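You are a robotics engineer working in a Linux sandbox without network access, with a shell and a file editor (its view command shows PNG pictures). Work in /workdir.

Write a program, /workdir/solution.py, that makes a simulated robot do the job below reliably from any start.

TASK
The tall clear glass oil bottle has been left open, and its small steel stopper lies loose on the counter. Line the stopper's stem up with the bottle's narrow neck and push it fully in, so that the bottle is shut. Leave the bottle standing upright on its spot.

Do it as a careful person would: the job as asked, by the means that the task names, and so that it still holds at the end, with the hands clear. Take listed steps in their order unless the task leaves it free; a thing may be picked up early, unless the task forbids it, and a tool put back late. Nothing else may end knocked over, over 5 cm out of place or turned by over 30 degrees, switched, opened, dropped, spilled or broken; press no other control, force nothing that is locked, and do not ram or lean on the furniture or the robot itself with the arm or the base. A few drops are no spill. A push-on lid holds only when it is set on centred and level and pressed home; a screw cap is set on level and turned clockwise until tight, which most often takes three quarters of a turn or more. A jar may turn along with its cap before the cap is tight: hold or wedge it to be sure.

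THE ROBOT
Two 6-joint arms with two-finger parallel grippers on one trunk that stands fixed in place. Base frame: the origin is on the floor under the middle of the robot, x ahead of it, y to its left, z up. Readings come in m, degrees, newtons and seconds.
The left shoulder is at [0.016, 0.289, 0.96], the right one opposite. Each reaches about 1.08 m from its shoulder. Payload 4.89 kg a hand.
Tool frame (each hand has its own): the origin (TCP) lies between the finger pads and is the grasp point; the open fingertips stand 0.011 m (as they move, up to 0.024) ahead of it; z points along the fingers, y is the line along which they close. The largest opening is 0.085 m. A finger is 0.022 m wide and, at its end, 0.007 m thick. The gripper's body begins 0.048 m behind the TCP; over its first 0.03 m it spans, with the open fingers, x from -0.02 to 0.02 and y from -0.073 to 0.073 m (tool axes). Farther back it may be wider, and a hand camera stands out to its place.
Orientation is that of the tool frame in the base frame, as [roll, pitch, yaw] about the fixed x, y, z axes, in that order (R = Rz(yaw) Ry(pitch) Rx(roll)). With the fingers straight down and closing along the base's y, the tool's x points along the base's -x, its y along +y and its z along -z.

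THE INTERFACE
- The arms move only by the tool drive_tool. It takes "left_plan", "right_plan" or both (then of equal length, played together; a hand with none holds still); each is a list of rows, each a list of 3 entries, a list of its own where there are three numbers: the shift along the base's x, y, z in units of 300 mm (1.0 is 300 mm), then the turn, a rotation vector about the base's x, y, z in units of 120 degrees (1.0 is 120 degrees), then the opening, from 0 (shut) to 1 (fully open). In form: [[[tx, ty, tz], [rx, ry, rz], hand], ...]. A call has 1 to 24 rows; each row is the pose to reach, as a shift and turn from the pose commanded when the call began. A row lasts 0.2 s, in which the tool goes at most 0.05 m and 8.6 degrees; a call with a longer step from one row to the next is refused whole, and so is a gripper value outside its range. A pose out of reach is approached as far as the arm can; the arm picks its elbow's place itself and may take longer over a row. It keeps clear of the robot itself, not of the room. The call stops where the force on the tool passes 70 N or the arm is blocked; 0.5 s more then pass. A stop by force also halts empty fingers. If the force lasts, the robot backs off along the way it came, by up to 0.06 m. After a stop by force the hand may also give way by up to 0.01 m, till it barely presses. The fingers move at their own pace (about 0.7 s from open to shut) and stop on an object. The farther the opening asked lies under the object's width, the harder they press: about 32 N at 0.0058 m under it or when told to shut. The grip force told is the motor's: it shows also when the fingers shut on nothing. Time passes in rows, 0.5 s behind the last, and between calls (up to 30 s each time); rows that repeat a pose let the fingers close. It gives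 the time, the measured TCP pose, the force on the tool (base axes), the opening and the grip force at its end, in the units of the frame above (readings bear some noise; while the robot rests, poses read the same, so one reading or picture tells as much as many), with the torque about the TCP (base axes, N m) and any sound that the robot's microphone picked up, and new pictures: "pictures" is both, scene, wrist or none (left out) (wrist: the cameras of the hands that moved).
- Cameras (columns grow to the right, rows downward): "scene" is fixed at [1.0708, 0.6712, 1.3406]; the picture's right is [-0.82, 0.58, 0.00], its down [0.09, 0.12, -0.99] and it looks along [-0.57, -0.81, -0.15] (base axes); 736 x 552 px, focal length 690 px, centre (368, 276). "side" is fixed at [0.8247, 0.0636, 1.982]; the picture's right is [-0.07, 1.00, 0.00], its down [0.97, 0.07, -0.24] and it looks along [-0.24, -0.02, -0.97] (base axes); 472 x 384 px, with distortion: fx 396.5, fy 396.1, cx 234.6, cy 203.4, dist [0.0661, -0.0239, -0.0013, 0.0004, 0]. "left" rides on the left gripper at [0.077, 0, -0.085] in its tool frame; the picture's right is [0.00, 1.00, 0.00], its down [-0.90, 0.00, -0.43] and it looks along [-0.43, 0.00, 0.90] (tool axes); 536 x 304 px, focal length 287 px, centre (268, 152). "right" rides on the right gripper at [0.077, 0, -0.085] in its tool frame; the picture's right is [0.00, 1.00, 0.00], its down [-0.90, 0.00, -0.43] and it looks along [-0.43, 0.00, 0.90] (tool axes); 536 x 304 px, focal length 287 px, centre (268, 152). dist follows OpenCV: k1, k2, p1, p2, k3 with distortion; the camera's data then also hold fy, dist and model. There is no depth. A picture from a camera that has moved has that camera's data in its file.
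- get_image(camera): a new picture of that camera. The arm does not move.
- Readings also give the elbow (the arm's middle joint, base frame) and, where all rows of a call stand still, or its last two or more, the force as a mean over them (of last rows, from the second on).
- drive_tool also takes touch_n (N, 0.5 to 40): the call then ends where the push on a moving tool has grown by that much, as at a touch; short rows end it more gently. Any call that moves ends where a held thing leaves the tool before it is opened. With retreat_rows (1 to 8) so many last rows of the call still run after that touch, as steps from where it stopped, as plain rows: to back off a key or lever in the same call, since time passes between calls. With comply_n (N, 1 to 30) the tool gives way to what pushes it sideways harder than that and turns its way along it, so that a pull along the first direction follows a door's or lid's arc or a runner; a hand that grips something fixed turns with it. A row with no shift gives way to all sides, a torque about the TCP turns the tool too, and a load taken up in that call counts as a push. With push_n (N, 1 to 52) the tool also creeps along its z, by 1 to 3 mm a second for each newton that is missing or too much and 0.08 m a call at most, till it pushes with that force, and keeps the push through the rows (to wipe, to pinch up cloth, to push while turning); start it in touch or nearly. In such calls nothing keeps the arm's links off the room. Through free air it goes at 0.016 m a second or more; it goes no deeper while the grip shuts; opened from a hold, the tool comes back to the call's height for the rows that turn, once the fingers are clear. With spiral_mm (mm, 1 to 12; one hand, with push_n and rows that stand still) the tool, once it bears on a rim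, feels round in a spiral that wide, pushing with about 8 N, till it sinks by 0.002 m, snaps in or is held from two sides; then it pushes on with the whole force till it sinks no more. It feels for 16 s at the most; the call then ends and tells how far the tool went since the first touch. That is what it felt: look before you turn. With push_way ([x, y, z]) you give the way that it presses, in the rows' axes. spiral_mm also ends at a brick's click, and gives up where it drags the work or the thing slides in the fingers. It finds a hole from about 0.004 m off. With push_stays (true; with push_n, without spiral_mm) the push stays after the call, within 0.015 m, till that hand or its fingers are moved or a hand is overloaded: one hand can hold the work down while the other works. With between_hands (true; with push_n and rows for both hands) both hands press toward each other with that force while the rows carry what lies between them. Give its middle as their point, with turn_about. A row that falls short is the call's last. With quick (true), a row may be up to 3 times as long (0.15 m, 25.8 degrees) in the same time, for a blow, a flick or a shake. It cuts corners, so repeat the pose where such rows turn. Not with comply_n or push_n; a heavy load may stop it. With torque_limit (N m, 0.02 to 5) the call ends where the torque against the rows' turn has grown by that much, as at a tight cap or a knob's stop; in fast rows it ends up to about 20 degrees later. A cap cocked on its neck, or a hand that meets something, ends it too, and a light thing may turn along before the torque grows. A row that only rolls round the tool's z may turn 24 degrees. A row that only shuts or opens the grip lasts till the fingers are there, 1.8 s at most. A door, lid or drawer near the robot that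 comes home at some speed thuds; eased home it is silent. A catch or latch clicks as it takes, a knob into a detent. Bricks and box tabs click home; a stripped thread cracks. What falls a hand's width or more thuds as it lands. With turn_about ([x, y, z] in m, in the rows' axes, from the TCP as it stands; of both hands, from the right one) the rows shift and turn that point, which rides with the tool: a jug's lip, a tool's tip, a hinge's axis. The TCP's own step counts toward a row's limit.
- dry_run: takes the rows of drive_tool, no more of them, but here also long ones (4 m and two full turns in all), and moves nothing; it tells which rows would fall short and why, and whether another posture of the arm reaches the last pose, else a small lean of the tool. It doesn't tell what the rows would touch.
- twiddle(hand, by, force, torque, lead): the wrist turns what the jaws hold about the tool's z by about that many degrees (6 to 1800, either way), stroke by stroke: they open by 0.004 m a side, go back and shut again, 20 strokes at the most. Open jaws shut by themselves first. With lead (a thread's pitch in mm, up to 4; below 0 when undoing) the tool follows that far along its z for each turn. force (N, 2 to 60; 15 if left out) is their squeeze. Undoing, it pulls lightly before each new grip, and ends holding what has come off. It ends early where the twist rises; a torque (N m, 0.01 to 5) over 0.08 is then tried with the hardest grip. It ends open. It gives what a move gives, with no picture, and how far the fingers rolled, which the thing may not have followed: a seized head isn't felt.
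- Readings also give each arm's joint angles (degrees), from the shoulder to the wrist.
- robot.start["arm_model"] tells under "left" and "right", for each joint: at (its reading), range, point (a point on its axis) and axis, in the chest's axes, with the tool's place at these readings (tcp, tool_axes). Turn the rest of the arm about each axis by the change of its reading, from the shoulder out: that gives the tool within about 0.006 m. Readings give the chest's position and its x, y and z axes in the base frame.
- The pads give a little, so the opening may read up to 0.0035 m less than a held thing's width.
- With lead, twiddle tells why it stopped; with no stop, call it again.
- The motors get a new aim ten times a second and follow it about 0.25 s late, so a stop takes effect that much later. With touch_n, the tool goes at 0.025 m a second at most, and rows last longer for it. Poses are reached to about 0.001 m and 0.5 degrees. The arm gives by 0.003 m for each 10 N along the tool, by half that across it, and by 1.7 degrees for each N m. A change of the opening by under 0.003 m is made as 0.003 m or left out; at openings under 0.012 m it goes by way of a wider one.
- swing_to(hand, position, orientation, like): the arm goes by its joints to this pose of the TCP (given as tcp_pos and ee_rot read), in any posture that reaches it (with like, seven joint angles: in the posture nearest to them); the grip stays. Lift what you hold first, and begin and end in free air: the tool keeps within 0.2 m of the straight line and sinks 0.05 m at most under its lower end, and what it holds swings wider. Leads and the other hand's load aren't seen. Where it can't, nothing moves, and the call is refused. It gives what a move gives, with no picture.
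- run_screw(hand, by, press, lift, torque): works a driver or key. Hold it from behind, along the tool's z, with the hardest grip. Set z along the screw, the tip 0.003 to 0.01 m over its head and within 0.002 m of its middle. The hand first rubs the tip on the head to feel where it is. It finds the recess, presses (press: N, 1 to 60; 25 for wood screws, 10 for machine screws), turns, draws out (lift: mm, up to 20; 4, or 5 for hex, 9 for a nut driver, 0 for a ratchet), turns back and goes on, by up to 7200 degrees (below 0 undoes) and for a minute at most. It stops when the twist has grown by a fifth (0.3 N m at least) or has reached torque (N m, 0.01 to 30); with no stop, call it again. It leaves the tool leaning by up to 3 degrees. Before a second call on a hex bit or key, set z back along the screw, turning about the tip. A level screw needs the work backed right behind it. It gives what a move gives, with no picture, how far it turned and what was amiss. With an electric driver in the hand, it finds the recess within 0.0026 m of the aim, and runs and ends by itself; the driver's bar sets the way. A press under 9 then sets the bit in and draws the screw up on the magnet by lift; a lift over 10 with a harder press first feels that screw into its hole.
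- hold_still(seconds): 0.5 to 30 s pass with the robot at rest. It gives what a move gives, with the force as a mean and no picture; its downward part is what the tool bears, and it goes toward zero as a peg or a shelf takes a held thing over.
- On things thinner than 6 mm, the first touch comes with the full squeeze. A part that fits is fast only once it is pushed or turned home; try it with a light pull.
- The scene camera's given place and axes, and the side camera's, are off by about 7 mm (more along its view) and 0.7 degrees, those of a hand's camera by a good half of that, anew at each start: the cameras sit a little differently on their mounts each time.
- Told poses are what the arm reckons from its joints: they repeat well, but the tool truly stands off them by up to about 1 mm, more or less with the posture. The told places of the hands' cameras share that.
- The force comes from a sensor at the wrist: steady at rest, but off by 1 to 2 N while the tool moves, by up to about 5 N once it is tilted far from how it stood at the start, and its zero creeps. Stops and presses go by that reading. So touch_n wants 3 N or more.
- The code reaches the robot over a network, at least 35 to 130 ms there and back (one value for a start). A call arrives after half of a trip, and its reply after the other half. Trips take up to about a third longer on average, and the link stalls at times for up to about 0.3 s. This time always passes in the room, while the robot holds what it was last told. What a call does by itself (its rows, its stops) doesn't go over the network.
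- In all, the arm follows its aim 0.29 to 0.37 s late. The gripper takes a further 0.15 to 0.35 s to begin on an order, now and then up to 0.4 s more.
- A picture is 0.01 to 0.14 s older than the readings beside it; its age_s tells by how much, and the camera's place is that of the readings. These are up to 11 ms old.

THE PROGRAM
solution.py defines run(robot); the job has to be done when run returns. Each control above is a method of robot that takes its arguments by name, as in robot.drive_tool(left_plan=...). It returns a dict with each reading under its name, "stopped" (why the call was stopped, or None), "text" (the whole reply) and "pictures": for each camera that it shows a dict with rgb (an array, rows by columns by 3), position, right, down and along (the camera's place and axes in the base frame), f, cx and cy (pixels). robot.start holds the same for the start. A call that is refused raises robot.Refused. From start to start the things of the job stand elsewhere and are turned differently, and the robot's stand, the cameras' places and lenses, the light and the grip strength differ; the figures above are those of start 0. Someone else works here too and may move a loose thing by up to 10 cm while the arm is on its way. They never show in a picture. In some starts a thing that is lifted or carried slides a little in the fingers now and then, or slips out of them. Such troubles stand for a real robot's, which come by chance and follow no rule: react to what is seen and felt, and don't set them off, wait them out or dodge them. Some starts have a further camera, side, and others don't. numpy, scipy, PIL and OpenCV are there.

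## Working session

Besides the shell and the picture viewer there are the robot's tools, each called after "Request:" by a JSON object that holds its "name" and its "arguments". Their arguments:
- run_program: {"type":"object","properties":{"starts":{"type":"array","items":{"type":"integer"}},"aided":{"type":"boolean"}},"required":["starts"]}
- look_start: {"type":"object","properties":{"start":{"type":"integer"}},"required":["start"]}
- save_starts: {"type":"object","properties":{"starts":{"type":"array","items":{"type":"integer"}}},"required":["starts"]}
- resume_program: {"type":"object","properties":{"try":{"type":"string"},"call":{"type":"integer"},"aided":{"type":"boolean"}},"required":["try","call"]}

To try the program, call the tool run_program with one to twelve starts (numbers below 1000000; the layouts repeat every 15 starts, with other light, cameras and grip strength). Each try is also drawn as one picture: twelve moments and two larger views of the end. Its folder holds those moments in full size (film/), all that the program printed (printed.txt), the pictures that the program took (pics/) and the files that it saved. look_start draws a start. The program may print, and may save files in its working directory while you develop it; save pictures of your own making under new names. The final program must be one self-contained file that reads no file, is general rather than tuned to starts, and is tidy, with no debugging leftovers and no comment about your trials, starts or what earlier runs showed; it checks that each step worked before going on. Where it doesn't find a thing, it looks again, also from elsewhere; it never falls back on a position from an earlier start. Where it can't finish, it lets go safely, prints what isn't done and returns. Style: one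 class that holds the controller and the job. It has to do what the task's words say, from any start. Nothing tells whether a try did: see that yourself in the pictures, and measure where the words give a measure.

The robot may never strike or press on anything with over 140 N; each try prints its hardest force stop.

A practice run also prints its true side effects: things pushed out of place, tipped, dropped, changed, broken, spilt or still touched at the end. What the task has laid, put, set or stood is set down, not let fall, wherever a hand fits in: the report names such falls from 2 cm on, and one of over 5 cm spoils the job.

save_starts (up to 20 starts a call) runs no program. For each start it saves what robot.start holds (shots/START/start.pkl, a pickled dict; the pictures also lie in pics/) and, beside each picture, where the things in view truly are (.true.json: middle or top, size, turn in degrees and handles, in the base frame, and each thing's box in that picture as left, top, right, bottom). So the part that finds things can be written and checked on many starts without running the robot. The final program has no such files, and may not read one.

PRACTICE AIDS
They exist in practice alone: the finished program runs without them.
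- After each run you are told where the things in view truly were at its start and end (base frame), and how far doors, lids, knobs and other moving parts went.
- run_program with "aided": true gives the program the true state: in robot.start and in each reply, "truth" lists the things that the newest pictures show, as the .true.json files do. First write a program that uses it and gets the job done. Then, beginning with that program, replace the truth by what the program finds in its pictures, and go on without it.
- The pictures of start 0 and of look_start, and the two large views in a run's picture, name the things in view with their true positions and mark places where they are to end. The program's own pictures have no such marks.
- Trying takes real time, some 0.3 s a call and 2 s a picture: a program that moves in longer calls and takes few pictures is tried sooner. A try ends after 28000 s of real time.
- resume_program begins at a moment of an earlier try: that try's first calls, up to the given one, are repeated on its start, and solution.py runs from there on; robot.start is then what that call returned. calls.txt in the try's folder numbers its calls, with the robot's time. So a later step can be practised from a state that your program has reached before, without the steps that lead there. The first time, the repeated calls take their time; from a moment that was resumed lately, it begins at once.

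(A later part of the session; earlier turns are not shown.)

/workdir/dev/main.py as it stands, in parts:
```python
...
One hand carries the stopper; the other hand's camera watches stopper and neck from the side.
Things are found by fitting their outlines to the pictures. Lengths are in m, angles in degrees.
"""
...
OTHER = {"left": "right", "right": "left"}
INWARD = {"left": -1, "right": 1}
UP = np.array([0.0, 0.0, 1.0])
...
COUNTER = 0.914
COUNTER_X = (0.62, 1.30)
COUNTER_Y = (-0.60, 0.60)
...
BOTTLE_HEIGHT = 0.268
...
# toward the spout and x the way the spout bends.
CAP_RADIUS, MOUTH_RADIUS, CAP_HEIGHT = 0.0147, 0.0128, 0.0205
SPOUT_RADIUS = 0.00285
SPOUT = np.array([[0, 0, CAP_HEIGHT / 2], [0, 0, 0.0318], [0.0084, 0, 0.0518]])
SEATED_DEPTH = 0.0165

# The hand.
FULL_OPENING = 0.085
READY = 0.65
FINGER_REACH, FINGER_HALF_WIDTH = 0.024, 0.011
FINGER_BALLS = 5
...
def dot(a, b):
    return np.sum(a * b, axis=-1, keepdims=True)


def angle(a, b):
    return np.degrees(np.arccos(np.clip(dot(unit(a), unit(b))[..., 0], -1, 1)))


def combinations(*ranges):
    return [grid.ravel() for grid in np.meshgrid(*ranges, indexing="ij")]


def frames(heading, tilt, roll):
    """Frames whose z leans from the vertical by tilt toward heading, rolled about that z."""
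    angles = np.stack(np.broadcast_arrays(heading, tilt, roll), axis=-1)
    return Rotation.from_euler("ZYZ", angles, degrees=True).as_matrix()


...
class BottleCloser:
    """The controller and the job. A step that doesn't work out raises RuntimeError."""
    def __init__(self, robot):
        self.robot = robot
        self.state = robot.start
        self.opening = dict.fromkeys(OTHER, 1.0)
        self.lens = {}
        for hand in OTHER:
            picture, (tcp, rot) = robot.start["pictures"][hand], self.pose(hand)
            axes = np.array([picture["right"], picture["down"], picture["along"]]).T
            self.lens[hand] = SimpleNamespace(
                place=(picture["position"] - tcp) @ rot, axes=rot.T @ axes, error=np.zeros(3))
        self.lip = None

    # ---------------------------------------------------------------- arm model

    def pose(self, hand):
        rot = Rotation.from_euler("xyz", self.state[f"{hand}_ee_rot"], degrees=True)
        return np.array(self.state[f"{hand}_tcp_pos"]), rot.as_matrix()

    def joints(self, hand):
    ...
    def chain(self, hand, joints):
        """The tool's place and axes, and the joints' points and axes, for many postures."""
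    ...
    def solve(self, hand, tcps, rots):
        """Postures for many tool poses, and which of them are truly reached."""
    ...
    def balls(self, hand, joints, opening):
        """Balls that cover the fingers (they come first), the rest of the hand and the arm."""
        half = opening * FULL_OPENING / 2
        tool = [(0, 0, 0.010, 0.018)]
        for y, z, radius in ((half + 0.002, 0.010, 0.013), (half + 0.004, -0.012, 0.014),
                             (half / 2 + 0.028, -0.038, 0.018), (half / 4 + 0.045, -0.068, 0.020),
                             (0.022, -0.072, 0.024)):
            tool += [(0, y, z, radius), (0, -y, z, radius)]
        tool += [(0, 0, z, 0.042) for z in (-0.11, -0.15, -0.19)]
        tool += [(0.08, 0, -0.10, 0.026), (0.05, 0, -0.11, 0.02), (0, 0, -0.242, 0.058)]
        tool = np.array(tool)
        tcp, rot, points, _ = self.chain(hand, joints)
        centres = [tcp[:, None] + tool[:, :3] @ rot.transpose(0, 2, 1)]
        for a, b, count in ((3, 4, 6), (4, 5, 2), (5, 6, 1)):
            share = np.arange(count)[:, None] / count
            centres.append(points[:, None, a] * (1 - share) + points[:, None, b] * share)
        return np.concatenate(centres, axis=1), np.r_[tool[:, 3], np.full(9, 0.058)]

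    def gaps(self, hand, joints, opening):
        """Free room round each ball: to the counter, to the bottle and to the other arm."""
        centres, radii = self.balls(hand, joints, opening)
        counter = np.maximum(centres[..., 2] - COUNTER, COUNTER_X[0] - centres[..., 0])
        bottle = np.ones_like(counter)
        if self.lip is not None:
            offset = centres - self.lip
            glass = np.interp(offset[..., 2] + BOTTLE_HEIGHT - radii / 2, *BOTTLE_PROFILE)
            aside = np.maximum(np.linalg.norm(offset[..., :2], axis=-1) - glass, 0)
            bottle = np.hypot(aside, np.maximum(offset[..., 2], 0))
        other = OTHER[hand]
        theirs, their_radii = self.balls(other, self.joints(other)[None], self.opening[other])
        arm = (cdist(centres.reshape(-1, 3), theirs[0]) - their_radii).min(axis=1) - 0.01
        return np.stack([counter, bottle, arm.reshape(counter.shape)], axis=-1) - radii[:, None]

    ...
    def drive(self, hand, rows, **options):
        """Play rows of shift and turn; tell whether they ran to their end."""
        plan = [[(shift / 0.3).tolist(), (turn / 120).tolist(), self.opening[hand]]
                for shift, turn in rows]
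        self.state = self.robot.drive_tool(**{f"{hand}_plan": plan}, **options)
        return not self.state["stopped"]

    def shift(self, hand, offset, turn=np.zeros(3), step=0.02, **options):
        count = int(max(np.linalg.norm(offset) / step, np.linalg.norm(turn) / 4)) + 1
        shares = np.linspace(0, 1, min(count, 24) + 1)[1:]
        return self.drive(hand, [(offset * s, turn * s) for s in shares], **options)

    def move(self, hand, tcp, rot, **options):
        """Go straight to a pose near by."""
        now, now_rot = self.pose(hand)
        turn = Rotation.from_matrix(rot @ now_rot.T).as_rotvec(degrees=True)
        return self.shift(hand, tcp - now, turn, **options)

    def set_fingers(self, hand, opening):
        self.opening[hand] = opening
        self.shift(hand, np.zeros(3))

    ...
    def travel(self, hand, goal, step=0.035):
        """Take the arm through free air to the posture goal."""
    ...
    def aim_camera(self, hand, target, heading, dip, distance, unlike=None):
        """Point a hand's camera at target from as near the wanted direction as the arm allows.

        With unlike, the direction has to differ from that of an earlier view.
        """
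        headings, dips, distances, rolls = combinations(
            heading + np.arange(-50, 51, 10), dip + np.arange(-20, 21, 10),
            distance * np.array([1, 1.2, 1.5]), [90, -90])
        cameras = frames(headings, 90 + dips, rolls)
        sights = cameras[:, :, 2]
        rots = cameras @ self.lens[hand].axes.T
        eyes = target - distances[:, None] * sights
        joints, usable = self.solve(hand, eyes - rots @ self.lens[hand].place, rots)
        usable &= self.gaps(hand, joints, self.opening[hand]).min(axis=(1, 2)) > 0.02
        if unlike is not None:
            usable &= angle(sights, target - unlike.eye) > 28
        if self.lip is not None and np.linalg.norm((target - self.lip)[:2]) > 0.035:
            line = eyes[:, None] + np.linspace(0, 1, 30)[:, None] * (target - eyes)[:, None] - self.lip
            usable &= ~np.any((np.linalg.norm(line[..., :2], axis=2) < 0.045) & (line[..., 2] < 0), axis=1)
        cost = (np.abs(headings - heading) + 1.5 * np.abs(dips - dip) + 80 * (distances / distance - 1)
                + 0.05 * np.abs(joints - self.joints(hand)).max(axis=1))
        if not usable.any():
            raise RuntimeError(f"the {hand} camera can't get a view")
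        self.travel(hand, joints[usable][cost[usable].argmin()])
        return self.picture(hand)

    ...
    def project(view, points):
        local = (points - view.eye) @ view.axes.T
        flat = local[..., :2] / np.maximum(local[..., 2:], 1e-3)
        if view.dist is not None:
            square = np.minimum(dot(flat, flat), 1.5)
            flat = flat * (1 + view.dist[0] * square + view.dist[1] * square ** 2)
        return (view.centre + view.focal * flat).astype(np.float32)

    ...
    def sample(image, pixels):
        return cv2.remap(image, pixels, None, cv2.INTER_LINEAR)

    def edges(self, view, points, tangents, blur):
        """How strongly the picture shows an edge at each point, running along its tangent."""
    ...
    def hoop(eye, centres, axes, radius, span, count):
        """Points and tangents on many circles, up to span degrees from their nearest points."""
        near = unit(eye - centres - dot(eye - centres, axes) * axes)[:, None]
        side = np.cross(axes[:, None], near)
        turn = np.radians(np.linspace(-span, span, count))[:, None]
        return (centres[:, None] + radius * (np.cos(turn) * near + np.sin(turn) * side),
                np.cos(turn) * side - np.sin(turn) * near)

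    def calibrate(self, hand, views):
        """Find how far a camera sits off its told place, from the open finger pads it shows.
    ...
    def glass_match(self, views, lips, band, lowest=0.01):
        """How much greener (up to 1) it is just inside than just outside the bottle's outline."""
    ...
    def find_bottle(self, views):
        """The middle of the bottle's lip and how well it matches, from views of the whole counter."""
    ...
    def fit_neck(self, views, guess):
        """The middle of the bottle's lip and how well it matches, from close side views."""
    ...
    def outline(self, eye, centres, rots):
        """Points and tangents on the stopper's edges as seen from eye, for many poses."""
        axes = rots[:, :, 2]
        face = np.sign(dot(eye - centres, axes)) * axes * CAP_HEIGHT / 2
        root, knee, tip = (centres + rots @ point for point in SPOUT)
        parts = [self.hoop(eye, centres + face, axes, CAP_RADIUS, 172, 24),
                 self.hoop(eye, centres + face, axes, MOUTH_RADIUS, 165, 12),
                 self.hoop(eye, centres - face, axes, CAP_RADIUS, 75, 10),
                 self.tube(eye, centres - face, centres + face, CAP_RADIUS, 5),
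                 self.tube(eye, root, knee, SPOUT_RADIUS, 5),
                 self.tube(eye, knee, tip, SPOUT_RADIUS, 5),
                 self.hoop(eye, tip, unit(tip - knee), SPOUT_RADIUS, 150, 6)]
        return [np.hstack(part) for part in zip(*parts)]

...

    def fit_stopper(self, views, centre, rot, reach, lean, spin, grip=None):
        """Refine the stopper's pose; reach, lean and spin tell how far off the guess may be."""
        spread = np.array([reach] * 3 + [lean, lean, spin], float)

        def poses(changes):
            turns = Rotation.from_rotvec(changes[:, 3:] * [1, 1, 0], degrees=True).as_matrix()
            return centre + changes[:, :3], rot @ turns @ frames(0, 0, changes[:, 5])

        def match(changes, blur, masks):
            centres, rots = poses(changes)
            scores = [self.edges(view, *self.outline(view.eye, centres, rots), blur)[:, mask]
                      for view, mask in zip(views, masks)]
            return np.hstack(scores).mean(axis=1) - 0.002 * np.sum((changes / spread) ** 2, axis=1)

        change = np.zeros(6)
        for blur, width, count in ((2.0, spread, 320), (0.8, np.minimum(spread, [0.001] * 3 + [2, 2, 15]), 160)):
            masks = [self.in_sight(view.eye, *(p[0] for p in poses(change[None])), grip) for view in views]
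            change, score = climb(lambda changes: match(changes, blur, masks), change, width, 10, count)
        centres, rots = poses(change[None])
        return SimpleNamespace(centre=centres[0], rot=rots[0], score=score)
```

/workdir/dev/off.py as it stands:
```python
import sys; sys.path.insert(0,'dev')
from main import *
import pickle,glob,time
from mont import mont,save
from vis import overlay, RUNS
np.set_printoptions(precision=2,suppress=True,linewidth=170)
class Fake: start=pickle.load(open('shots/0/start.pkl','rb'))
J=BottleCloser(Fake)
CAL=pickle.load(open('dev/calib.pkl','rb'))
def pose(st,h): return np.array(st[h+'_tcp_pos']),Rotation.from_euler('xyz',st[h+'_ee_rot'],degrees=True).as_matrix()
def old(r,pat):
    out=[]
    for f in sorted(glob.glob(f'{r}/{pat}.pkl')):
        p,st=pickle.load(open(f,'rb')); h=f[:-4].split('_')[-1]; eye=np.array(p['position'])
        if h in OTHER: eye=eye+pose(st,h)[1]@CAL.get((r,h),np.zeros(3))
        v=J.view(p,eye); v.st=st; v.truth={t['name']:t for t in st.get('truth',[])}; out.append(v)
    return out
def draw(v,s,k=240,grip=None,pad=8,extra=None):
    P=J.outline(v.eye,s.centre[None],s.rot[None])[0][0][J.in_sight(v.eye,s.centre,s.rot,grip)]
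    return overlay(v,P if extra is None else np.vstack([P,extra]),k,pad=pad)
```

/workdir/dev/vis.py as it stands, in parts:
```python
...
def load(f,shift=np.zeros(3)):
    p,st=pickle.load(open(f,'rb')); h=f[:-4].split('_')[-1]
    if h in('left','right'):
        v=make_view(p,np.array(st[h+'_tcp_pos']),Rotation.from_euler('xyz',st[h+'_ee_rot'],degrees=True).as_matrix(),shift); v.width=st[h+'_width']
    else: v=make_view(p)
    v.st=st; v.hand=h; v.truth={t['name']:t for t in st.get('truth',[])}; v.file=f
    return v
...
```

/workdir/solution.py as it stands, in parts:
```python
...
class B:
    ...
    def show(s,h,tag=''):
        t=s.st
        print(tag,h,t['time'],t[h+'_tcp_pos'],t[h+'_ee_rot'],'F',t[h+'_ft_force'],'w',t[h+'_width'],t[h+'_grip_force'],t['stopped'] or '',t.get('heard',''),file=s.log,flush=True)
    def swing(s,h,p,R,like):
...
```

View /workdir/dev/z.png

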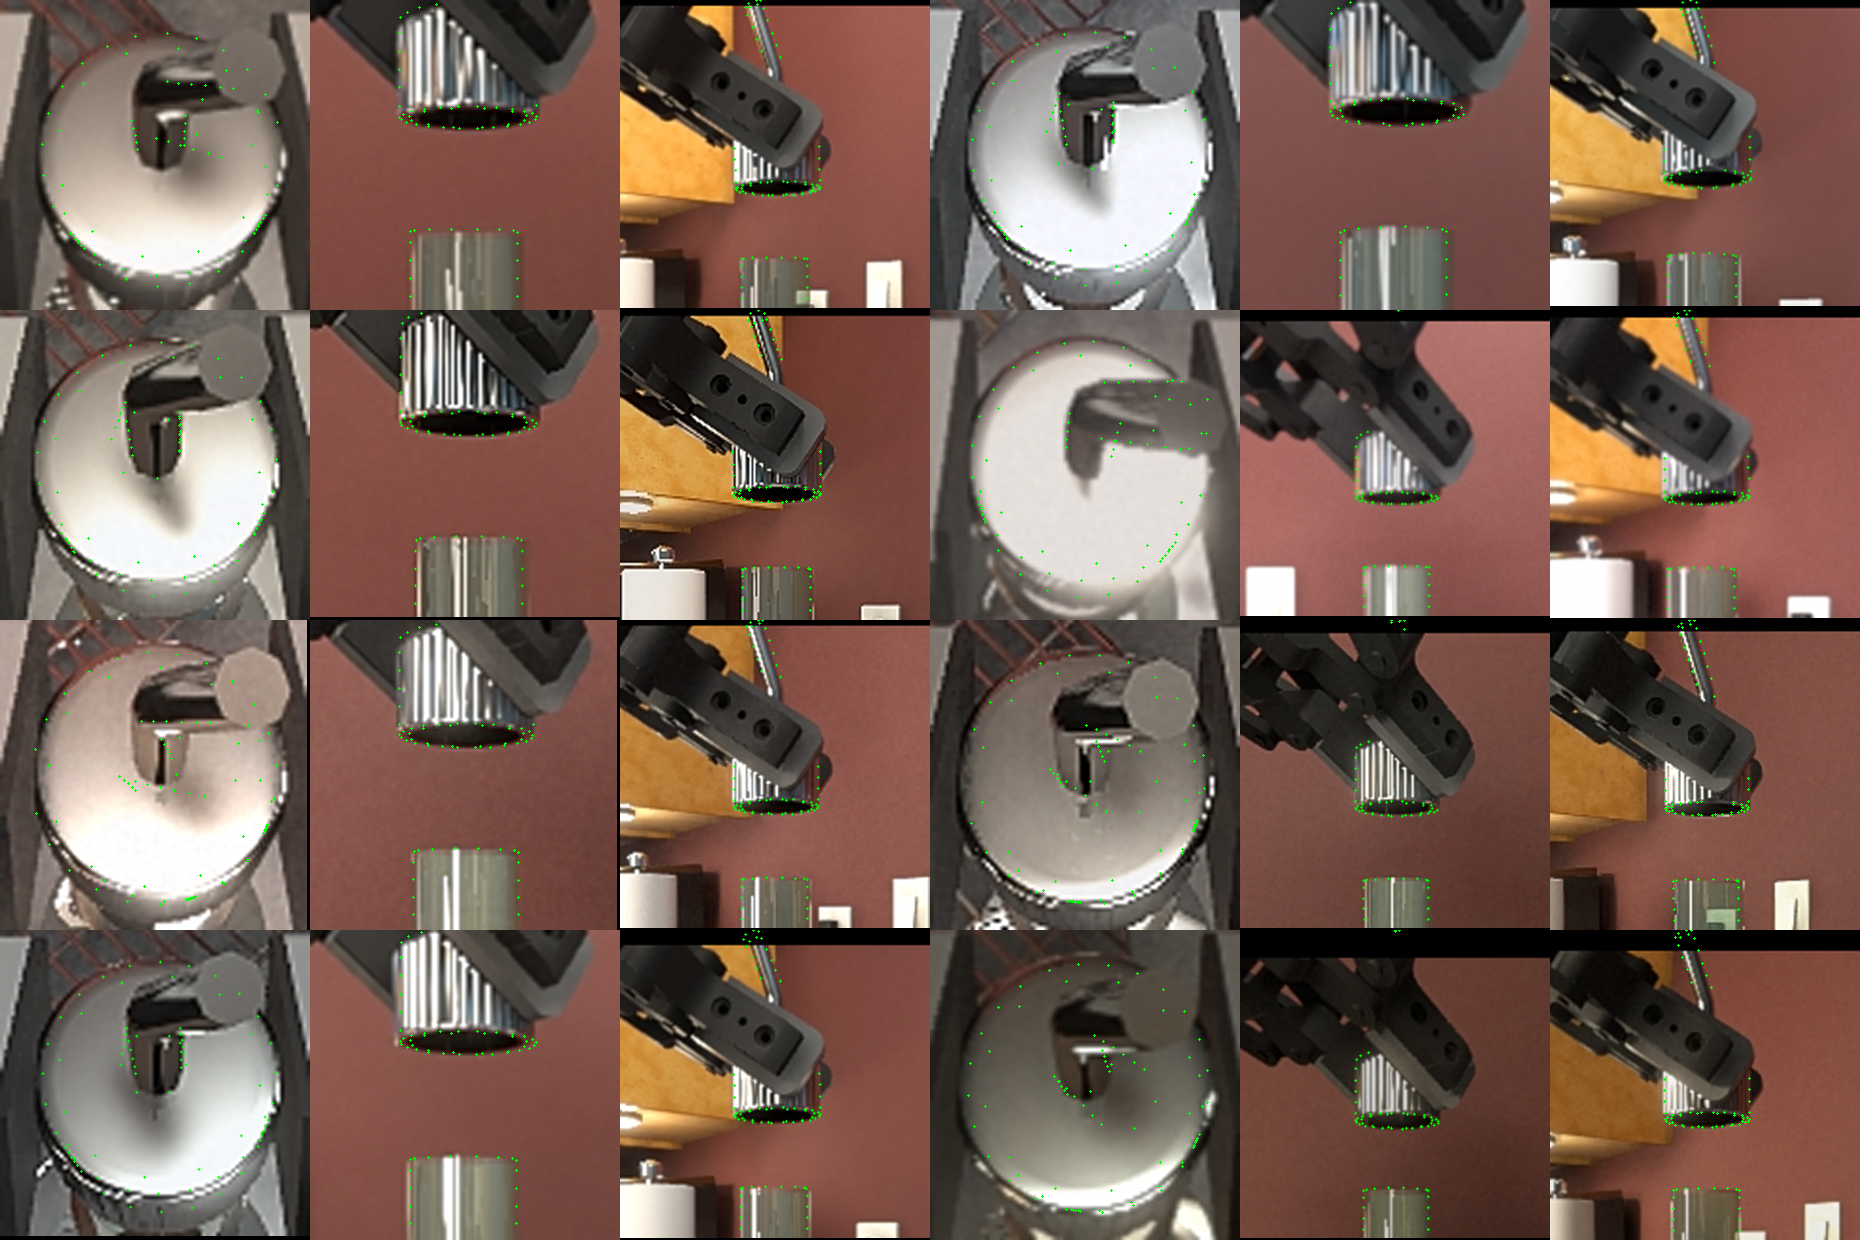

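```bash
cd /workdir
python3 - <<'E'
s=open('dev/main.py').read()
s=s.replace('''        self.lip = None

''','''        self.lip = None
        self.stations = {}
        self.first_views = []
        self.free_spot = None
        self.tried = []
        self.grip = None

''')
s=s.replace('''        counter = np.maximum(centres[..., 2] - COUNTER, COUNTER_X[0] - centres[..., 0])
''','''        level = COUNTER + (BOTTLE_HEIGHT if self.lip is None else 0)
        counter = np.maximum(centres[..., 2] - level, COUNTER_X[0] - centres[..., 0])
''')
s=s.replace("distance * np.array([1, 1.2, 1.5]), [90, -90])","distance * np.array([1, 1.2, 1.5]), np.arange(0, 360, 45))")
s=s.replace('''                + 0.05 * np.abs(joints - self.joints(hand)).max(axis=1))''','''                + 15 * np.abs(np.cos(np.radians(rolls))) + 0.05 * np.abs(joints - self.joints(hand)).max(axis=1))''')
s=s.replace("self.hoop(eye, centres + face, axes, MOUTH_RADIUS, 165, 12),","self.hoop(eye, centres + face, axes, inner[:, None], 165, 12),")
s=s.replace('''        root, knee, tip =''','''        inner = np.where(dot(face, axes) < 0, MOUTH_RADIUS, TOP_RADIUS)
        root, knee, tip =''')
s=s.replace("CAP_RADIUS, MOUTH_RADIUS, CAP_HEIGHT = 0.0147, 0.0128, 0.0205","CAP_RADIUS, TOP_RADIUS, MOUTH_RADIUS, CAP_HEIGHT = 0.0147, 0.0141, 0.0128, 0.0205")
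s=s.replace("SEATED_DEPTH = 0.0165\n","SEATED_DEPTH = 0.0165\nHOVER = 0.025\n")
s+='''
    def odd_spots(self, views, earlier):
        """Small things on the counter, the likeliest first; with earlier views, only new ones."""
        xs, ys = np.arange(*COUNTER_X, 0.004), np.arange(*COUNTER_Y, 0.004)
        grid = np.column_stack(combinations(xs, ys, [COUNTER + 0.015])).reshape(len(xs), len(ys), 3)
        votes = 0
        for view, before in zip(views, earlier):
            plain = np.log(cv2.medianBlur(view.rgb, 31).astype(np.float32) + 20)
            tone = cv2.GaussianBlur(view.tone, (0, 0), 0.8)
            odd = np.linalg.norm(tone - plain, axis=2)
            if before is not None:
                old = cv2.GaussianBlur(before.tone, (0, 0), 0.8)
                old += np.median(tone - old, axis=(0, 1))
                kernel = np.ones((3, 3))
                change = np.maximum(np.maximum(tone - cv2.dilate(old, kernel), cv2.erode(old, kernel) - tone), 0)
                odd = np.minimum(odd, 2 * np.linalg.norm(change, axis=2))
            plan = self.sample(cv2.GaussianBlur(np.minimum(odd, 0.6), (0, 0), 1), self.project(view, grid))
            here, around = (cv2.GaussianBlur(plan, (0, 0), width) for width in (2.5, 10))
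            votes = votes + np.log((here + 0.02) / (around + 0.02)) / len(views)
        spots = []
        for _ in range(4):
            spots.append(grid.reshape(-1, 3)[votes.argmax()])
            votes[np.linalg.norm(grid - spots[-1], axis=2) < 0.05] = -np.inf
        return spots

    def search_stopper(self, views, spot):
        """The stopper's best pose near spot, standing or lying, on the counter or on a flat thing."""
        steps = np.arange(-0.03, 0.031, 0.003)
        places = np.column_stack(combinations(spot[0] + steps, spot[1] + steps,
                                              COUNTER + np.arange(0.012, 0.04, 0.007)))
        rots = np.vstack([frames(np.arange(0, 360, 90), 0, 0),
                          frames(*combinations(np.arange(0, 360, 15), [92, 112], [90]))])
        guesses = []
        for rot in rots:
            scores = 0
            for view in views:
                points, tangents = self.outline(view.eye, spot[None], rot[None])
                scores += self.edges(view, points - spot + places[:, None], tangents, 2.0).mean(axis=1)
            guesses.append((scores.max(), places[scores.argmax()], rot))
        guesses.sort(key=lambda guess: -guess[0])
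        fits = [self.fit_stopper(views, place, rot, 0.002, 8 if rot[2, 2] < 0.5 else 1, 90)
                for _, place, rot in guesses[:6]]
        return max(fits, key=lambda fit: fit.score)

    # ---------------------------------------------------------------- finding things

    def survey(self):
        """Look over the counter with both hands, from the same two stations each time."""
        views = []
        for hand in OTHER:
            if hand in self.stations:
                self.travel(hand, self.stations[hand])
                views.append(self.picture(hand))
            else:
                views.append(self.aim_camera(hand, np.array([0.92, 0, COUNTER + 0.06]), INWARD[hand] * 38, 40, 0.58))
                self.stations[hand] = self.joints(hand)
                start = self.robot.start["pictures"][hand]
                self.calibrate(hand, [(views[-1], self.pose(hand))])
        return views

    def other_views(self, turn):
        """Look over the counter from elsewhere: a different part and direction for each turn."""
        target = np.array([0.92, (0, -0.25, 0.25)[turn % 3], COUNTER + 0.04])
        return [self.aim_camera(hand, target, INWARD[hand] * 20, 55, 0.5) for hand in OTHER]

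    def inspect(self, spot):
        """Take two close views of spot; give the stopper's pose if they show it there."""
        hands = ["left", "right"] if spot[1] > -0.2 else ["right", "left"]
        for hand in hands:
            self.travel(OTHER[hand], self.stations[OTHER[hand]])
            try:
                views = [self.aim_camera(hand, spot, INWARD[hand] * 15, 50, 0.19)]
                views.append(self.aim_camera(hand, spot, INWARD[hand] * 60, 60, 0.19, unlike=views[0]))
            except RuntimeError as trouble:
                print(trouble)
                continue
            stopper = self.search_stopper(views, spot)
            stopper.views = views
            return stopper if stopper.score > 0.6 else None
        return None

    def find_things(self):
        """Find the bottle and the stopper; where one isn't seen, look again from elsewhere."""
        for turn in range(4):
            views = self.survey() if turn == 0 else self.other_views(turn - 1)
            earlier = self.first_views if turn == 0 and self.first_views else [None, None]
            self.first_views = self.first_views or views
            lip, score = self.find_bottle(views)
            if score > 0.62:
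                self.lip = lip
            if self.lip is None:
                continue
            for spot in self.odd_spots(views, earlier)[:3]:
                stopper = self.inspect(spot)
                if stopper:
                    if self.free_spot is None:
                        self.free_spot = stopper.centre
                    return stopper
        return None

    # ---------------------------------------------------------------- planning

    def lowest_point(self, stopper):
        rise = abs(stopper.rot[2, 2])
        return stopper.centre[2] - rise * CAP_HEIGHT / 2 - np.sqrt(1 - rise ** 2) * CAP_RADIUS

    def grasp_places(self, stopper, rots):
        """Tool places that put the cap between the pads with the fingertips just off its support."""
        support = self.lowest_point(stopper)
        support = COUNTER if support < COUNTER + 0.005 else support
        across, closing, along = np.moveaxis(rots, 2, 0)
        drop = (FINGER_REACH * -along[:, 2] + FINGER_HALF_WIDTH * np.abs(across[:, 2])
                + 0.028 * np.abs(closing[:, 2]))
        rising = UP - closing[:, 2:] * closing
        tcps = stopper.centre - 0.007 * along
        return tcps + rising / rising[:, 2:] * (support + 0.0008 + drop - tcps[:, 2])[:, None]

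    @staticmethod
    def held(stopper, tcp, rot):
        """The stopper's pose in the tool frame once the pads have centred and squared it."""
        centre, axes = (stopper.centre - tcp) @ rot, rot.T @ stopper.rot
        square = Rotation.align_vectors([axes[:, 2] * [1, 0, 1]], [axes[:, 2]])[0].as_matrix()
        return SimpleNamespace(centre=centre * [1, 0, 1], rot=square @ axes)

    def plan_seating(self, hand, held):
        """A posture that holds the stopper upright over the neck with room to press it home."""
        upright = Rotation.align_vectors([UP], [held.rot[:, 2]])[0].as_matrix()
        rots = frames(np.arange(0, 360, 5), 0, 0) @ upright
        seated = self.lip + (CAP_HEIGHT / 2 - SEATED_DEPTH) * UP - rots @ held.centre
        stages = [seated + (HOVER + SEATED_DEPTH) * UP, seated, seated - 0.07 * rots[:, :, 2]]
        joints, usable = self.solve(hand, np.vstack(stages), np.vstack([rots] * 3))
        room = self.gaps(hand, joints, READY)[:, FINGER_BALLS:].min(axis=(1, 2))
        joints = joints.reshape(3, -1, 7)
        usable = (usable & (room > 0.004)).reshape(3, -1).all(axis=0) & (np.ptp(joints[..., 6], axis=0) < 40)
        if not usable.any():
            return None
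        headings = np.degrees(np.arctan2(rots[:, 1, 2], rots[:, 0, 2]))
        cost = (np.abs(headings - INWARD[hand] * 45) + np.maximum(np.abs(joints[0, :, 6]) - 160, 0)
                + 2 * np.maximum(30 - joints[0, :, 3], 0) + 0.05 * np.abs(joints[0] - self.joints(hand)).max(axis=1))
        return joints[0, usable][cost[usable].argmin()]

    def plan_grasp(self, stopper):
        """The best grasp of either hand, preferably one from which the stopper can be seated."""
        axis = stopper.rot[:, 2]
        yaws, leans, pitches = combinations(np.arange(0, 360, 5), [-16, -8, 0, 8, 16], np.arange(115, 246, 5))
        rots = Rotation.from_euler("ZXY", np.c_[yaws, leans, pitches], degrees=True).as_matrix()
        skews = np.abs(90 - angle(rots[:, :, 1], axis))
        keep = (skews < (50 if axis[2] < 0.7 else 5)) & (rots[:, 0, 2] > -0.3)
        rots, skews, leans = rots[keep], skews[keep], leans[keep]
        tcps = self.grasp_places(stopper, rots)
        base = np.maximum(skews - 4, 0) + np.abs(leans) + 10 * np.abs(rots[:, 1, 2]) - 10 * rots[:, 2, 2]
        for rot in self.tried:
            base += 25 * (angle(rots[:, :, 2], rot[:, 2]) < 12)
        options = []
        for hand in OTHER:
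            joints, usable = self.solve(hand, np.vstack([tcps, tcps - 0.06 * rots[:, :, 2]]), np.vstack([rots] * 2))
            gaps = self.gaps(hand, joints, READY)
            gaps[:, :FINGER_BALLS, 0] = 1
            counter, bottle = (gaps[..., i].min(axis=1).reshape(2, -1).min(axis=0) for i in (0, 1))
            joints = joints.reshape(2, -1, 7)
            usable = (usable.reshape(2, -1).all(axis=0) & (counter > 0.004) & (bottle > 0.008)
                      & (np.ptp(joints[..., 6], axis=0) < 40))
            cost = base + 800 * np.maximum(0.03 - bottle, 0) + (15 if hand == "right" else 0)
            for i in np.flatnonzero(usable)[np.argsort(cost[usable])]:
                options.append(SimpleNamespace(hand=hand, rot=rots[i], before=joints[1, i], cost=cost[i], skew=skews[i]))
        options.sort(key=lambda option: option.cost)
        known = {}
        for option in options:
            held = self.held(stopper, self.grasp_places(stopper, option.rot[None])[0], option.rot)
            kind = (option.hand, round(np.degrees(np.arctan2(held.rot[0, 2], held.rot[2, 2])) / 4))
            if option.skew < 22 and kind not in known:
                known[kind] = self.plan_seating(option.hand, held)
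                if known[kind] is not None:
                    return option
        if not options:
            raise RuntimeError("neither hand can reach the stopper")
        return options[0]

    # ---------------------------------------------------------------- the steps

    def holds_cap(self, hand):
        return abs(self.state[f"{hand}_width"] - 2 * CAP_RADIUS) < 0.003

    def check_hold(self, hand):
        if not self.holds_cap(hand):
            raise RuntimeError("the stopper has slipped in or out of the fingers")

    def check_bottle(self, hand):
        """Make sure, from a hand's station, that the bottle still stands where it was seen."""
        view = self.picture(hand)
        if self.glass_match([view], self.lip[None], 0.007)[0] < 0.3:
            raise RuntimeError("the bottle is no longer where it stood")

    def pick(self, stopper):
        """Take the stopper by its cap; give the hand and the stopper's pose in it."""
        grasp = self.plan_grasp(stopper)
        hand, rot = grasp.hand, grasp.rot
        self.travel(OTHER[hand], self.stations[OTHER[hand]])
        self.opening[hand] = READY
        self.travel(hand, grasp.before)
        view = self.picture(hand)
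        again = self.fit_stopper([view], stopper.centre, stopper.rot, 0.002, 2, 10)
        if again.score < 0.5:
            raise RuntimeError("the stopper is no longer where it lay")
        stopper = self.fit_stopper(stopper.views + [view, view], stopper.centre, stopper.rot, 0.0015, 2, 10)
        tcp = self.grasp_places(stopper, rot[None])[0]
        self.grip = SimpleNamespace(hand=hand, rot=rot, stopper=stopper, tcp=tcp)
        if not self.move(hand, tcp, rot, step=0.005, touch_n=6):
            self.tried.append(rot)
            raise RuntimeError("the hand met something on its way to the stopper")
        self.set_fingers(hand, 0.0)
        held = self.held(stopper, *self.pose(hand))
        if self.state[f"{hand}_width"] < 0.003:
            self.tried.append(rot)
            raise RuntimeError("the fingers shut on nothing")
        self.shift(hand, 0.03 * UP, step=0.015)
        return hand, held

    def measure(self, hand, held):
        """Find neck and held stopper in two side views; give the stopper's pose in the hand."""
        viewer = OTHER[hand]
        target = self.lip + 0.012 * UP
        views = [self.aim_camera(viewer, target, INWARD[viewer] * 65, -12, 0.18)]
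        views.append(self.aim_camera(viewer, target, INWARD[viewer] * 5, -12, 0.18, unlike=views[0]))
        self.check_hold(hand)
        lip, score = self.fit_neck(views, self.lip)
        if score < 1.2:
            raise RuntimeError("the bottle's neck isn't seen under the stopper")
        self.lip = lip
        tcp, rot = self.pose(hand)
        stopper = self.fit_stopper(views, tcp + rot @ held.centre, rot @ held.rot, 0.003, 5, 30, (tcp, rot))
        if stopper.score < 0.9:
            raise RuntimeError("the stopper isn't seen well in the fingers")
        return SimpleNamespace(centre=(stopper.centre - tcp) @ rot, rot=rot.T @ stopper.rot)

    def mouth_offset(self, hand, held):
        """From the bottle's lip to the open end of the held stopper."""
        tcp, rot = self.pose(hand)
        return tcp + rot @ (held.centre - held.rot[:, 2] * CAP_HEIGHT / 2) - self.lip

    def line_up(self, hand, held):
        """Bring the stopper upright and centred just over the neck."""
        for _ in range(4):
            held = self.measure(hand, held)
            tcp, rot = self.pose(hand)
            axis = rot @ held.rot[:, 2]
            if angle(axis, UP) < 3 and np.linalg.norm(self.mouth_offset(hand, held) - HOVER * UP) < 0.012:
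                break
            rot = Rotation.align_vectors([UP], [axis])[0].as_matrix() @ rot
            self.move(hand, self.lip + (HOVER + CAP_HEIGHT / 2) * UP - rot @ held.centre, rot)
        for gap in (0.006, 0.004, 0.003):
            self.shift(hand, gap * UP - self.mouth_offset(hand, held), step=0.01)
        self.check_hold(hand)
        return held

    def seat(self, hand, held):
        """Slide the stopper over the neck and press it home; a touch on the rim means line up anew."""
        for _ in range(4):
            held = self.line_up(hand, held)
            self.shift(hand, -0.011 * UP, step=0.002, touch_n=4)
            self.check_hold(hand)
            if self.mouth_offset(hand, held)[2] < -0.003:
                break
            self.shift(hand, HOVER * UP)
        else:
            raise RuntimeError("the stopper doesn't find the neck")
        self.press(hand, held, 20)
        self.let_go()
        return held

    def press(self, hand, held, force):
        free = self.state[f"{hand}_ft_force"][2]
        self.shift(hand, -(self.mouth_offset(hand, held)[2] + SEATED_DEPTH + 0.012) * UP, step=0.002, touch_n=force)
        self.shift(hand, 0.00015 * max(self.state[f"{hand}_ft_force"][2] - free - 3, 0) * UP)

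    def let_go(self):
        """Open the working hand and draw it back along its fingers."""
        hand, self.grip = self.grip.hand, None
        self.set_fingers(hand, READY)
        self.shift(hand, -0.07 * self.pose(hand)[1][:, 2])

    def seated_depth(self, viewer, held_rot):
        """How far the stopper's cap reaches down over the neck, or None where it isn't on it."""
        view = self.picture(viewer)
        fit = self.fit_stopper([view], self.lip + (CAP_HEIGHT / 2 - 0.014) * UP, held_rot, 0.003, 2, 30)
        return self.lip[2] - fit.centre[2] + CAP_HEIGHT / 2 if fit.score > 0.9 else None

    def run(self):
        stopper = self.find_things()
        hand, held = self.pick(stopper)
        self.check_hold(hand)
        self.check_bottle(OTHER[hand])
        self.travel(hand, self.plan_seating(hand, held), step=0.025)
        held = self.seat(hand, held)
        print(self.seated_depth(OTHER[hand], self.pose(hand)[1] @ held.rot))
        for hand in (OTHER[hand], hand):
            self.travel(hand, self.stations[hand])


def run(robot):
    BottleCloser(robot).run()
'''
open('dev/main.py','w').write(s)
E
cat > dev/wrap.py <<'E'


import pickle, time, traceback
np.set_printoptions(precision=4, suppress=True, linewidth=200)
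class Dev(BottleCloser):
    def __init__(s, robot):
        s.logf=open('log.txt','w'); s.n=0; s.truth={}; s.events=[]
        get=robot.get_image; drive=robot.drive_tool
        class R:
            start=robot.start; Refused=robot.Refused
            def __getattr__(_,k): return getattr(robot,k)
            def get_image(_,camera):
                r=get(camera=camera); s.last=r
                for t in r.get('truth',[]): s.truth[t['name']]=t
                return r
            def drive_tool(_,**k):
                r=drive(**k); h='left' if 'left_plan' in k else 'right'
                s.log(' drive',h,len(k[h+'_plan']),{a:b for a,b in k.items() if 'plan' not in a} or '',r['time'],r[h+'_tcp_pos'],r[h+'_ee_rot'],'F',r[h+'_ft_force'],'w',r[h+'_width'],r['stopped'] or '',r.get('heard',''))
                return r
        super().__init__(R())
        pickle.dump(robot.start,open('start.pkl','wb'))
    def log(s,*a): print(*a,file=s.logf,flush=True)
    def picture(s,c):
        v=super().picture(c); v.id=s.n; v.camera=c
        v.truth={t['name']:t for t in s.last.get('truth',[])}; v.poses={h:s.pose(h) for h in OTHER}
        pickle.dump(dict(shot=s.last['pictures'][c],eye=v.eye,camera=c,truth=v.truth,poses=v.poses),open(f'v{s.n:03d}.pkl','wb'))
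        s.log('pic',s.n,c,v.eye,v.axes[2],[(t['centre'],t['yaw'],t['tilt']) for k,t in v.truth.items() if 'bottle' in k]); s.n+=1
        return v
def _strip(a):
    if isinstance(a,SimpleNamespace): return ('view',a.id,a.eye) if hasattr(a,'tone') and hasattr(a,'id') else ({k:_strip(b) for k,b in vars(a).items()} if not hasattr(a,'tone') else 'view')
    if isinstance(a,(list,tuple)): return [_strip(b) for b in a]
    return a
def _short(a):
    if isinstance(a,SimpleNamespace): return f'v{getattr(a,"id","")}' if hasattr(a,'tone') else '{'+' '.join(f'{k}={_short(b)}' for k,b in vars(a).items() if k not in('views','stopper'))+'}'
    if isinstance(a,(list,tuple)): return '('+' '.join(_short(b) for b in a)+')'
    if isinstance(a,np.ndarray): return 'z'+str(a[:,2].round(3)) if a.shape==(3,3) else str(a.round(4 if a.size<7 else 0))
    return f'{a:.4g}' if isinstance(a,(float,np.floating)) else str(a)
def _trace(name):
    f=getattr(BottleCloser,name,None)
    if f is None: return
    def g(s,*a,**k):
        if name=='fit_stopper' and getattr(s,'quiet',0): return f(s,*a,**k)
        t=time.process_time(); s.quiet=getattr(s,'quiet',0)+(name=='search_stopper')
        try: r=f(s,*a,**k)
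        except RuntimeError as e: s.log(name,'RAISED',e); raise
        finally: s.quiet-=name=='search_stopper'
        s.log(name,_short(a),'->',_short(r),f'[{time.process_time()-t:.1f}s]')
        s.events.append((name,_strip(a),_strip(r))); pickle.dump(s.events,open('events.pkl','wb'))
        return r
    setattr(Dev,name,g)
for _n in 'calibrate find_bottle odd_spots search_stopper fit_stopper fit_neck plan_grasp pick measure line_up seated_depth check_bottle set_down recover'.split(): _trace(_n)
def run(robot):
    d=Dev(robot)
    try: d.run()
    except Exception as e: d.log(traceback.format_exc()); print('EXC',repr(e)[:200])
E
cat > dev/build.sh <<'E'
cd /workdir; cat dev/main.py dev/wrap.py $1 > solution.py; python3 -c "import solution"; rm -rf __pycache__
E
cat > dev/t_plan.py <<'E'
from off import *
for s in range(15):
    tr=None
    for f in glob.glob(f'runs/00[67]_start{s}/p04*.pkl'): tr={t['name']:t for t in pickle.load(open(f,'rb'))[1]['truth']}
    J.lip=np.array(tr['glass oil bottle']['centre'])+[0,0,.134]; c=np.array(tr['oil bottle stopper']['centre']); c[2]=COUNTER+CAP_HEIGHT/2
    st=SimpleNamespace(centre=c,rot=np.eye(3)); t=time.time(); g=J.plan_grasp(st); z=g.rot[:,2]
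    tcp=J.grasp_places(st,g.rot[None])[0]; q=J.plan_seating(g.hand,J.held(st,tcp,g.rot)); R=J.chain(g.hand,q[None])[1][0]
    print(s,c[:2],J.lip[:2],g.hand,round(np.degrees(np.arctan2(z[1],z[0]))),round(np.degrees(np.arcsin(-z[2]))),round(g.cost,1),(tcp-c)*1e3,g.before.round(),'seat',round(np.degrees(np.arctan2(R[1,2],R[0,2]))),q.round(),round(time.time()-t,1))
E
python3 dev/t_plan.py
```

```text
0 [ 0.85 -0.07] [0.89 0.12] left 0 35 5.7 [-5.73  0.   13.33] [  32.   48.    0.   74.  173.  116. -160.] seat -45 [  1.  32.   0.  61. 139.  56. 151.] 0.5
1 [ 0.9  -0.07] [0.95 0.02] left 0 35 5.7 [-5.73  0.   13.33] [  30.   53.    0.   64.  168.  114. -162.] seat -45 [  9.  50.   0.  32. 131.  61. 157.] 0.5
2 [ 0.85 -0.07] [0.88 0.16] left 0 35 5.7 [-5.73  0.   13.33] [  32.   48.    0.   74.  173.  116. -160.] seat -45 [ -2.  29.   0.  65. 139.  54. 149.] 0.6
3 [ 0.9  -0.07] [0.92 0.14] left 0 35 5.7 [-5.73  0.   13.33] [  30.   53.    0.   64.  168.  114. -162.] seat -45 [  1.  36.   0.  55. 136.  55. 151.] 0.5
4 [ 0.9  -0.07] [0.92 0.19] left 0 35 5.7 [-5.73  0.   13.33] [  30.   53.    0.   64.  168.  114. -162.] seat -45 [ -4.  35.   0.  55. 134.  52. 147.] 0.4
5 [ 0.85 -0.07] [0.87 0.13] left 0 35 5.7 [-5.73  0.   13.33] [  32.   48.    0.   74.  173.  116. -160.] seat -45 [  1.  30.   0.  65. 140.  55. 151.] 0.4
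6 [ 0.9  -0.12] [0.93 0.08] left 0 35 5.7 [-5.73  0.   13.33] [  33.   58.    0.   55.  163.  116. -160.] seat -45 [  5.  41.   0.  47. 136.  58. 154.] 0.5
7 [ 0.85 -0.07] [0.89 0.18] left 0 35 5.7 [-5.73  0.   13.33] [  32.   48.    0.   74.  173.  116. -160.] seat -45 [ -3.  31.   0.  63. 137.  52. 147.] 0.4
8 [ 0.85 -0.07] [0.87 0.06] left 0 35 5.7 [-5.73  0.   13.33] [  32.   48.    0.   74.  173.  116. -160.] seat -45 [  7.  32.   0.  61. 142.  60. 156.] 0.4
9 [ 0.9  -0.07] [0.95 0.05] left 0 35 5.7 [-5.73  0.   13.33] [  30.   53.    0.   64.  168.  114. -162.] seat -45 [  7.  47.   0.  36. 131.  60. 156.] 0.4
10 [ 0.9  -0.12] [0.93 0.  ] left 0 35 5.7 [-5.73  0.   13.33] [  33.   58.    0.   55.  163.  116. -160.] seat -45 [ 11.  47.   0.  36. 133.  62. 159.] 0.5
11 [ 0.9  -0.07] [0.98 0.01] left 0 35 5.7 [-5.73  0.   13.33] [  30.   53.    0.   64.  168.  114. -162.] seat -40 [ 11.  58.   0.  16. 125.  66. 162.] 0.4
12 [ 0.85 -0.07] [0.91 0.19] left 0 35 5.7 [-5.73  0.   13.33] [  32.   48.    0.   74.  173.  116. -160.] seat -45 [ -4.  33.   0.  60. 136.  52. 147.] 0.5
13 [ 0.9  -0.07] [0.94 0.02] left 5 35 6.4 [-5.71 -0.5  13.33] [  31.   55.    0.   60.  164.  119. -157.] seat -45 [  9.  47.   0.  37. 133.  61. 157.] 0.4
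14 [ 0.85 -0.07] [0.89 0.07] left 0 35 5.7 [-5.73  0.   13.33] [  32.   48.    0.   74.  173.  116. -160.] seat -45 [  6.  35.   0.  56. 140.  59. 155.] 0.4
```

```bash
cd /workdir; python3 - <<'E'
s=open('dev/main.py').read()
s=s.replace("base = np.maximum(skews - 4, 0) + np.abs(leans) + 10 * np.abs(rots[:, 1, 2]) - 10 * rots[:, 2, 2]","base = np.maximum(skews - 4, 0) + np.abs(leans)")
s=s.replace('''            cost = base + 800 * np.maximum(0.03 - bottle, 0) + (15 if hand == "right" else 0)
''','''            easiest = frames(INWARD[hand] * 40, 125, 0)[:, 2]
            cost = (base + 0.3 * angle(rots[:, :, 2], easiest) + 800 * np.maximum(0.025 - bottle, 0)
                    + (15 if hand == "right" else 0))
''')
s=s.replace("+ 0.05 * np.abs(joints[0] - self.joints(hand)).max(axis=1))","+ 0.3 * np.abs(joints[0] - self.joints(hand)).max(axis=1))")
open('dev/main.py','w').write(s)
E
python3 dev/t_plan.py | cut -c1-170; sh dev/build.sh
```

```text
0 [ 0.85 -0.07] [0.89 0.12] left -40 35 0.0 [-4.39  3.69 13.33] [ 17.  44.   0.  83. 180.  72. 167.] seat -45 [  1.  32.   0.  61. 139.  56. 151.] 0.5
1 [ 0.9  -0.07] [0.95 0.02] left -25 45 5.1 [-4.49  2.09 15.3 ] [ 22.  48.   0.  67. 159.  88.  -2.] seat -35 [ 12.  56.   0.  14. 112.  74. -17.] 0.5
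2 [ 0.85 -0.07] [0.88 0.16] left -40 35 0.0 [-4.39  3.69 13.33] [ 17.  44.   0.  83. 180.  72. 167.] seat -45 [ -2.  29.   0.  65. 139.  54. 149.] 0.5
3 [ 0.9  -0.07] [0.92 0.14] left -40 35 0.0 [-4.39  3.69 13.33] [ 16.  49.   0.  74. 175.  71. 166.] seat -45 [  1.  36.   0.  55. 136.  55. 151.] 0.5
4 [ 0.9  -0.07] [0.92 0.19] left -40 35 0.0 [-4.39  3.69 13.33] [ 16.  49.   0.  74. 175.  71. 166.] seat -45 [ -4.  35.   0.  55. 134.  52. 147.] 0.5
5 [ 0.85 -0.07] [0.87 0.13] left -40 35 0.0 [-4.39  3.69 13.33] [ 17.  44.   0.  83. 180.  72. 167.] seat -45 [  1.  30.   0.  65. 140.  55. 151.] 0.5
6 [ 0.9  -0.12] [0.93 0.08] left -40 35 0.0 [-4.39  3.69 13.33] [ 20.  52.   0.  67. 173.  74. 168.] seat -45 [  5.  41.   0.  47. 136.  58. 154.] 0.5
7 [ 0.85 -0.07] [0.89 0.18] left -40 35 0.0 [-4.39  3.69 13.33] [ 17.  44.   0.  83. 180.  72. 167.] seat -45 [ -3.  31.   0.  63. 137.  52. 147.] 0.5
8 [ 0.85 -0.07] [0.87 0.06] left -25 45 4.6 [-4.49  2.09 15.3 ] [ 23.  42.   0.  77. 164.  89.  -1.] seat -45 [  8.  35.   0.  51. 124.  65. -28.] 0.5
9 [ 0.9  -0.07] [0.95 0.05] left -40 35 0.0 [-4.39  3.69 13.33] [ 16.  49.   0.  74. 175.  71. 166.] seat -45 [  7.  47.   0.  36. 131.  60. 156.] 0.5
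10 [ 0.9  -0.12] [0.93 0.  ] left -25 45 4.6 [-4.49  2.09 15.3 ] [ 25.  52.   0.  59. 156.  90.   0.] seat -40 [ 13.  53.   0.  19. 114.  71. -20.] 0.5
11 [ 0.9  -0.07] [0.98 0.01] left -40 35 0.0 [-4.39  3.69 13.33] [ 16.  49.   0.  74. 175.  71. 166.] seat -40 [ 11.  58.   0.  16. 125.  66. 162.] 0.5
12 [ 0.85 -0.07] [0.91 0.19] left -40 35 0.0 [-4.39  3.69 13.33] [ 17.  44.   0.  83. 180.  72. 167.] seat -45 [ -4.  33.   0.  60. 136.  52. 147.] 0.5
13 [ 0.9  -0.07] [0.94 0.02] left -15 45 7.0 [-4.78  1.28 15.3 ] [ 24.  49.   0.  64. 158.  97.   7.] seat -40 [ 11.  52.   0.  21. 114.  70. -21.] 0.5
14 [ 0.85 -0.07] [0.89 0.07] left -40 35 0.0 [-4.39  3.69 13.33] [ 17.  44.   0.  83. 180.  72. 167.] seat -45 [  6.  35.   0.  56. 140.  59. 155.] 0.5
```

```bash
cd /workdir; python3 - <<'E'
s=open('dev/main.py').read()
s=s.replace("(0.08, 0, -0.10, 0.026)","(0.08, 0, -0.10, 0.032)").replace("(counter > 0.004)","(counter > 0.009)")
open('dev/main.py','w').write(s)
s=open('dev/t_plan.py').read()
s=s.replace("round(g.cost,1),","round(g.cost,1),J.gaps(g.hand,J.solve(g.hand,tcp[None],g.rot[None])[0],READY)[0,5:].min(0)*1e3,").replace("(tcp-c)*1e3,","")
open('dev/t_plan.py','w').write(s)
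E
python3 dev/t_plan.py | cut -c1-190; sh dev/build.sh
```

```text
0 [ 0.85 -0.07] [0.89 0.12] left -40 35 0.0 [ 24.42  75.56 298.06] [ 17.  44.   0.  83. 180.  72. 167.] seat -45 [  1.  32.   0.  61. 139.  56. 151.] 0.6
1 [ 0.9  -0.07] [0.95 0.02] left -35 35 6.7 [ 23.58  18.13 302.24] [ 18.  49.   0.  74. 176.  76. 170.] seat -45 [  9.  50.   0.  32. 131.  61. 157.] 0.6
2 [ 0.85 -0.07] [0.88 0.16] left -40 35 0.0 [ 24.42 106.24 298.06] [ 17.  44.   0.  83. 180.  72. 167.] seat -45 [ -2.  29.   0.  65. 139.  54. 149.] 0.5
3 [ 0.9  -0.07] [0.92 0.14] left -40 35 0.0 [ 24.67  79.08 309.54] [ 16.  49.   0.  74. 175.  71. 166.] seat -45 [  1.  36.   0.  55. 136.  55. 151.] 0.6
4 [ 0.9  -0.07] [0.92 0.19] left -40 35 0.0 [ 24.67 110.68 309.54] [ 16.  49.   0.  74. 175.  71. 166.] seat -45 [ -4.  35.   0.  55. 134.  52. 147.] 0.5
5 [ 0.85 -0.07] [0.87 0.13] left -40 35 0.0 [ 24.42  77.55 298.06] [ 17.  44.   0.  83. 180.  72. 167.] seat -45 [  1.  30.   0.  65. 140.  55. 151.] 0.5
6 [ 0.9  -0.12] [0.93 0.08] left -40 35 0.0 [ 24.01  75.63 295.37] [ 20.  52.   0.  67. 173.  74. 168.] seat -45 [  5.  41.   0.  47. 136.  58. 154.] 0.6
7 [ 0.85 -0.07] [0.89 0.18] left -40 35 0.0 [ 24.42 126.76 298.06] [ 17.  44.   0.  83. 180.  72. 167.] seat -45 [ -3.  31.   0.  63. 137.  52. 147.] 0.6
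8 [ 0.85 -0.07] [0.87 0.06] left -25 50 6.3 [ 19.44  24.14 265.68] [ 23.  43.   0.  72. 155.  89.  -1.] seat -45 [  9.  37.   0.  44. 115.  68. -29.] 0.5
9 [ 0.9  -0.07] [0.95 0.05] left -40 35 0.0 [ 24.67  27.96 309.54] [ 16.  49.   0.  74. 175.  71. 166.] seat -45 [  7.  47.   0.  36. 131.  60. 156.] 0.5
10 [ 0.9  -0.12] [0.93 0.  ] left -10 40 7.3 [ 31.03  47.84 254.56] [  30.   54.    0.   58.  161.  105. -167.] seat -45 [ 11.  50.   0.  28. 123.  65. 157.] 0.6
11 [ 0.9  -0.07] [0.98 0.01] left -40 35 0.0 [ 24.67  36.06 309.54] [ 16.  49.   0.  74. 175.  71. 166.] seat -40 [ 11.  58.   0.  16. 125.  66. 162.] 0.6
12 [ 0.85 -0.07] [0.91 0.19] left -40 35 0.0 [ 24.42 139.3  298.06] [ 17.  44.   0.  83. 180.  72. 167.] seat -45 [ -4.  33.   0.  60. 136.  52. 147.] 0.5
13 [ 0.9  -0.07] [0.94 0.02] left -10 40 7.3 [ 31.03  30.81 264.54] [  26.   50.    0.   66.  165.  102. -169.] seat -45 [ 10.  49.   0.  29. 123.  64. 156.] 0.6
14 [ 0.85 -0.07] [0.89 0.07] left -40 35 0.0 [ 24.42  30.39 298.06] [ 17.  44.   0.  83. 180.  72. 167.] seat -45 [  6.  35.   0.  56. 140.  59. 155.] 0.5
```

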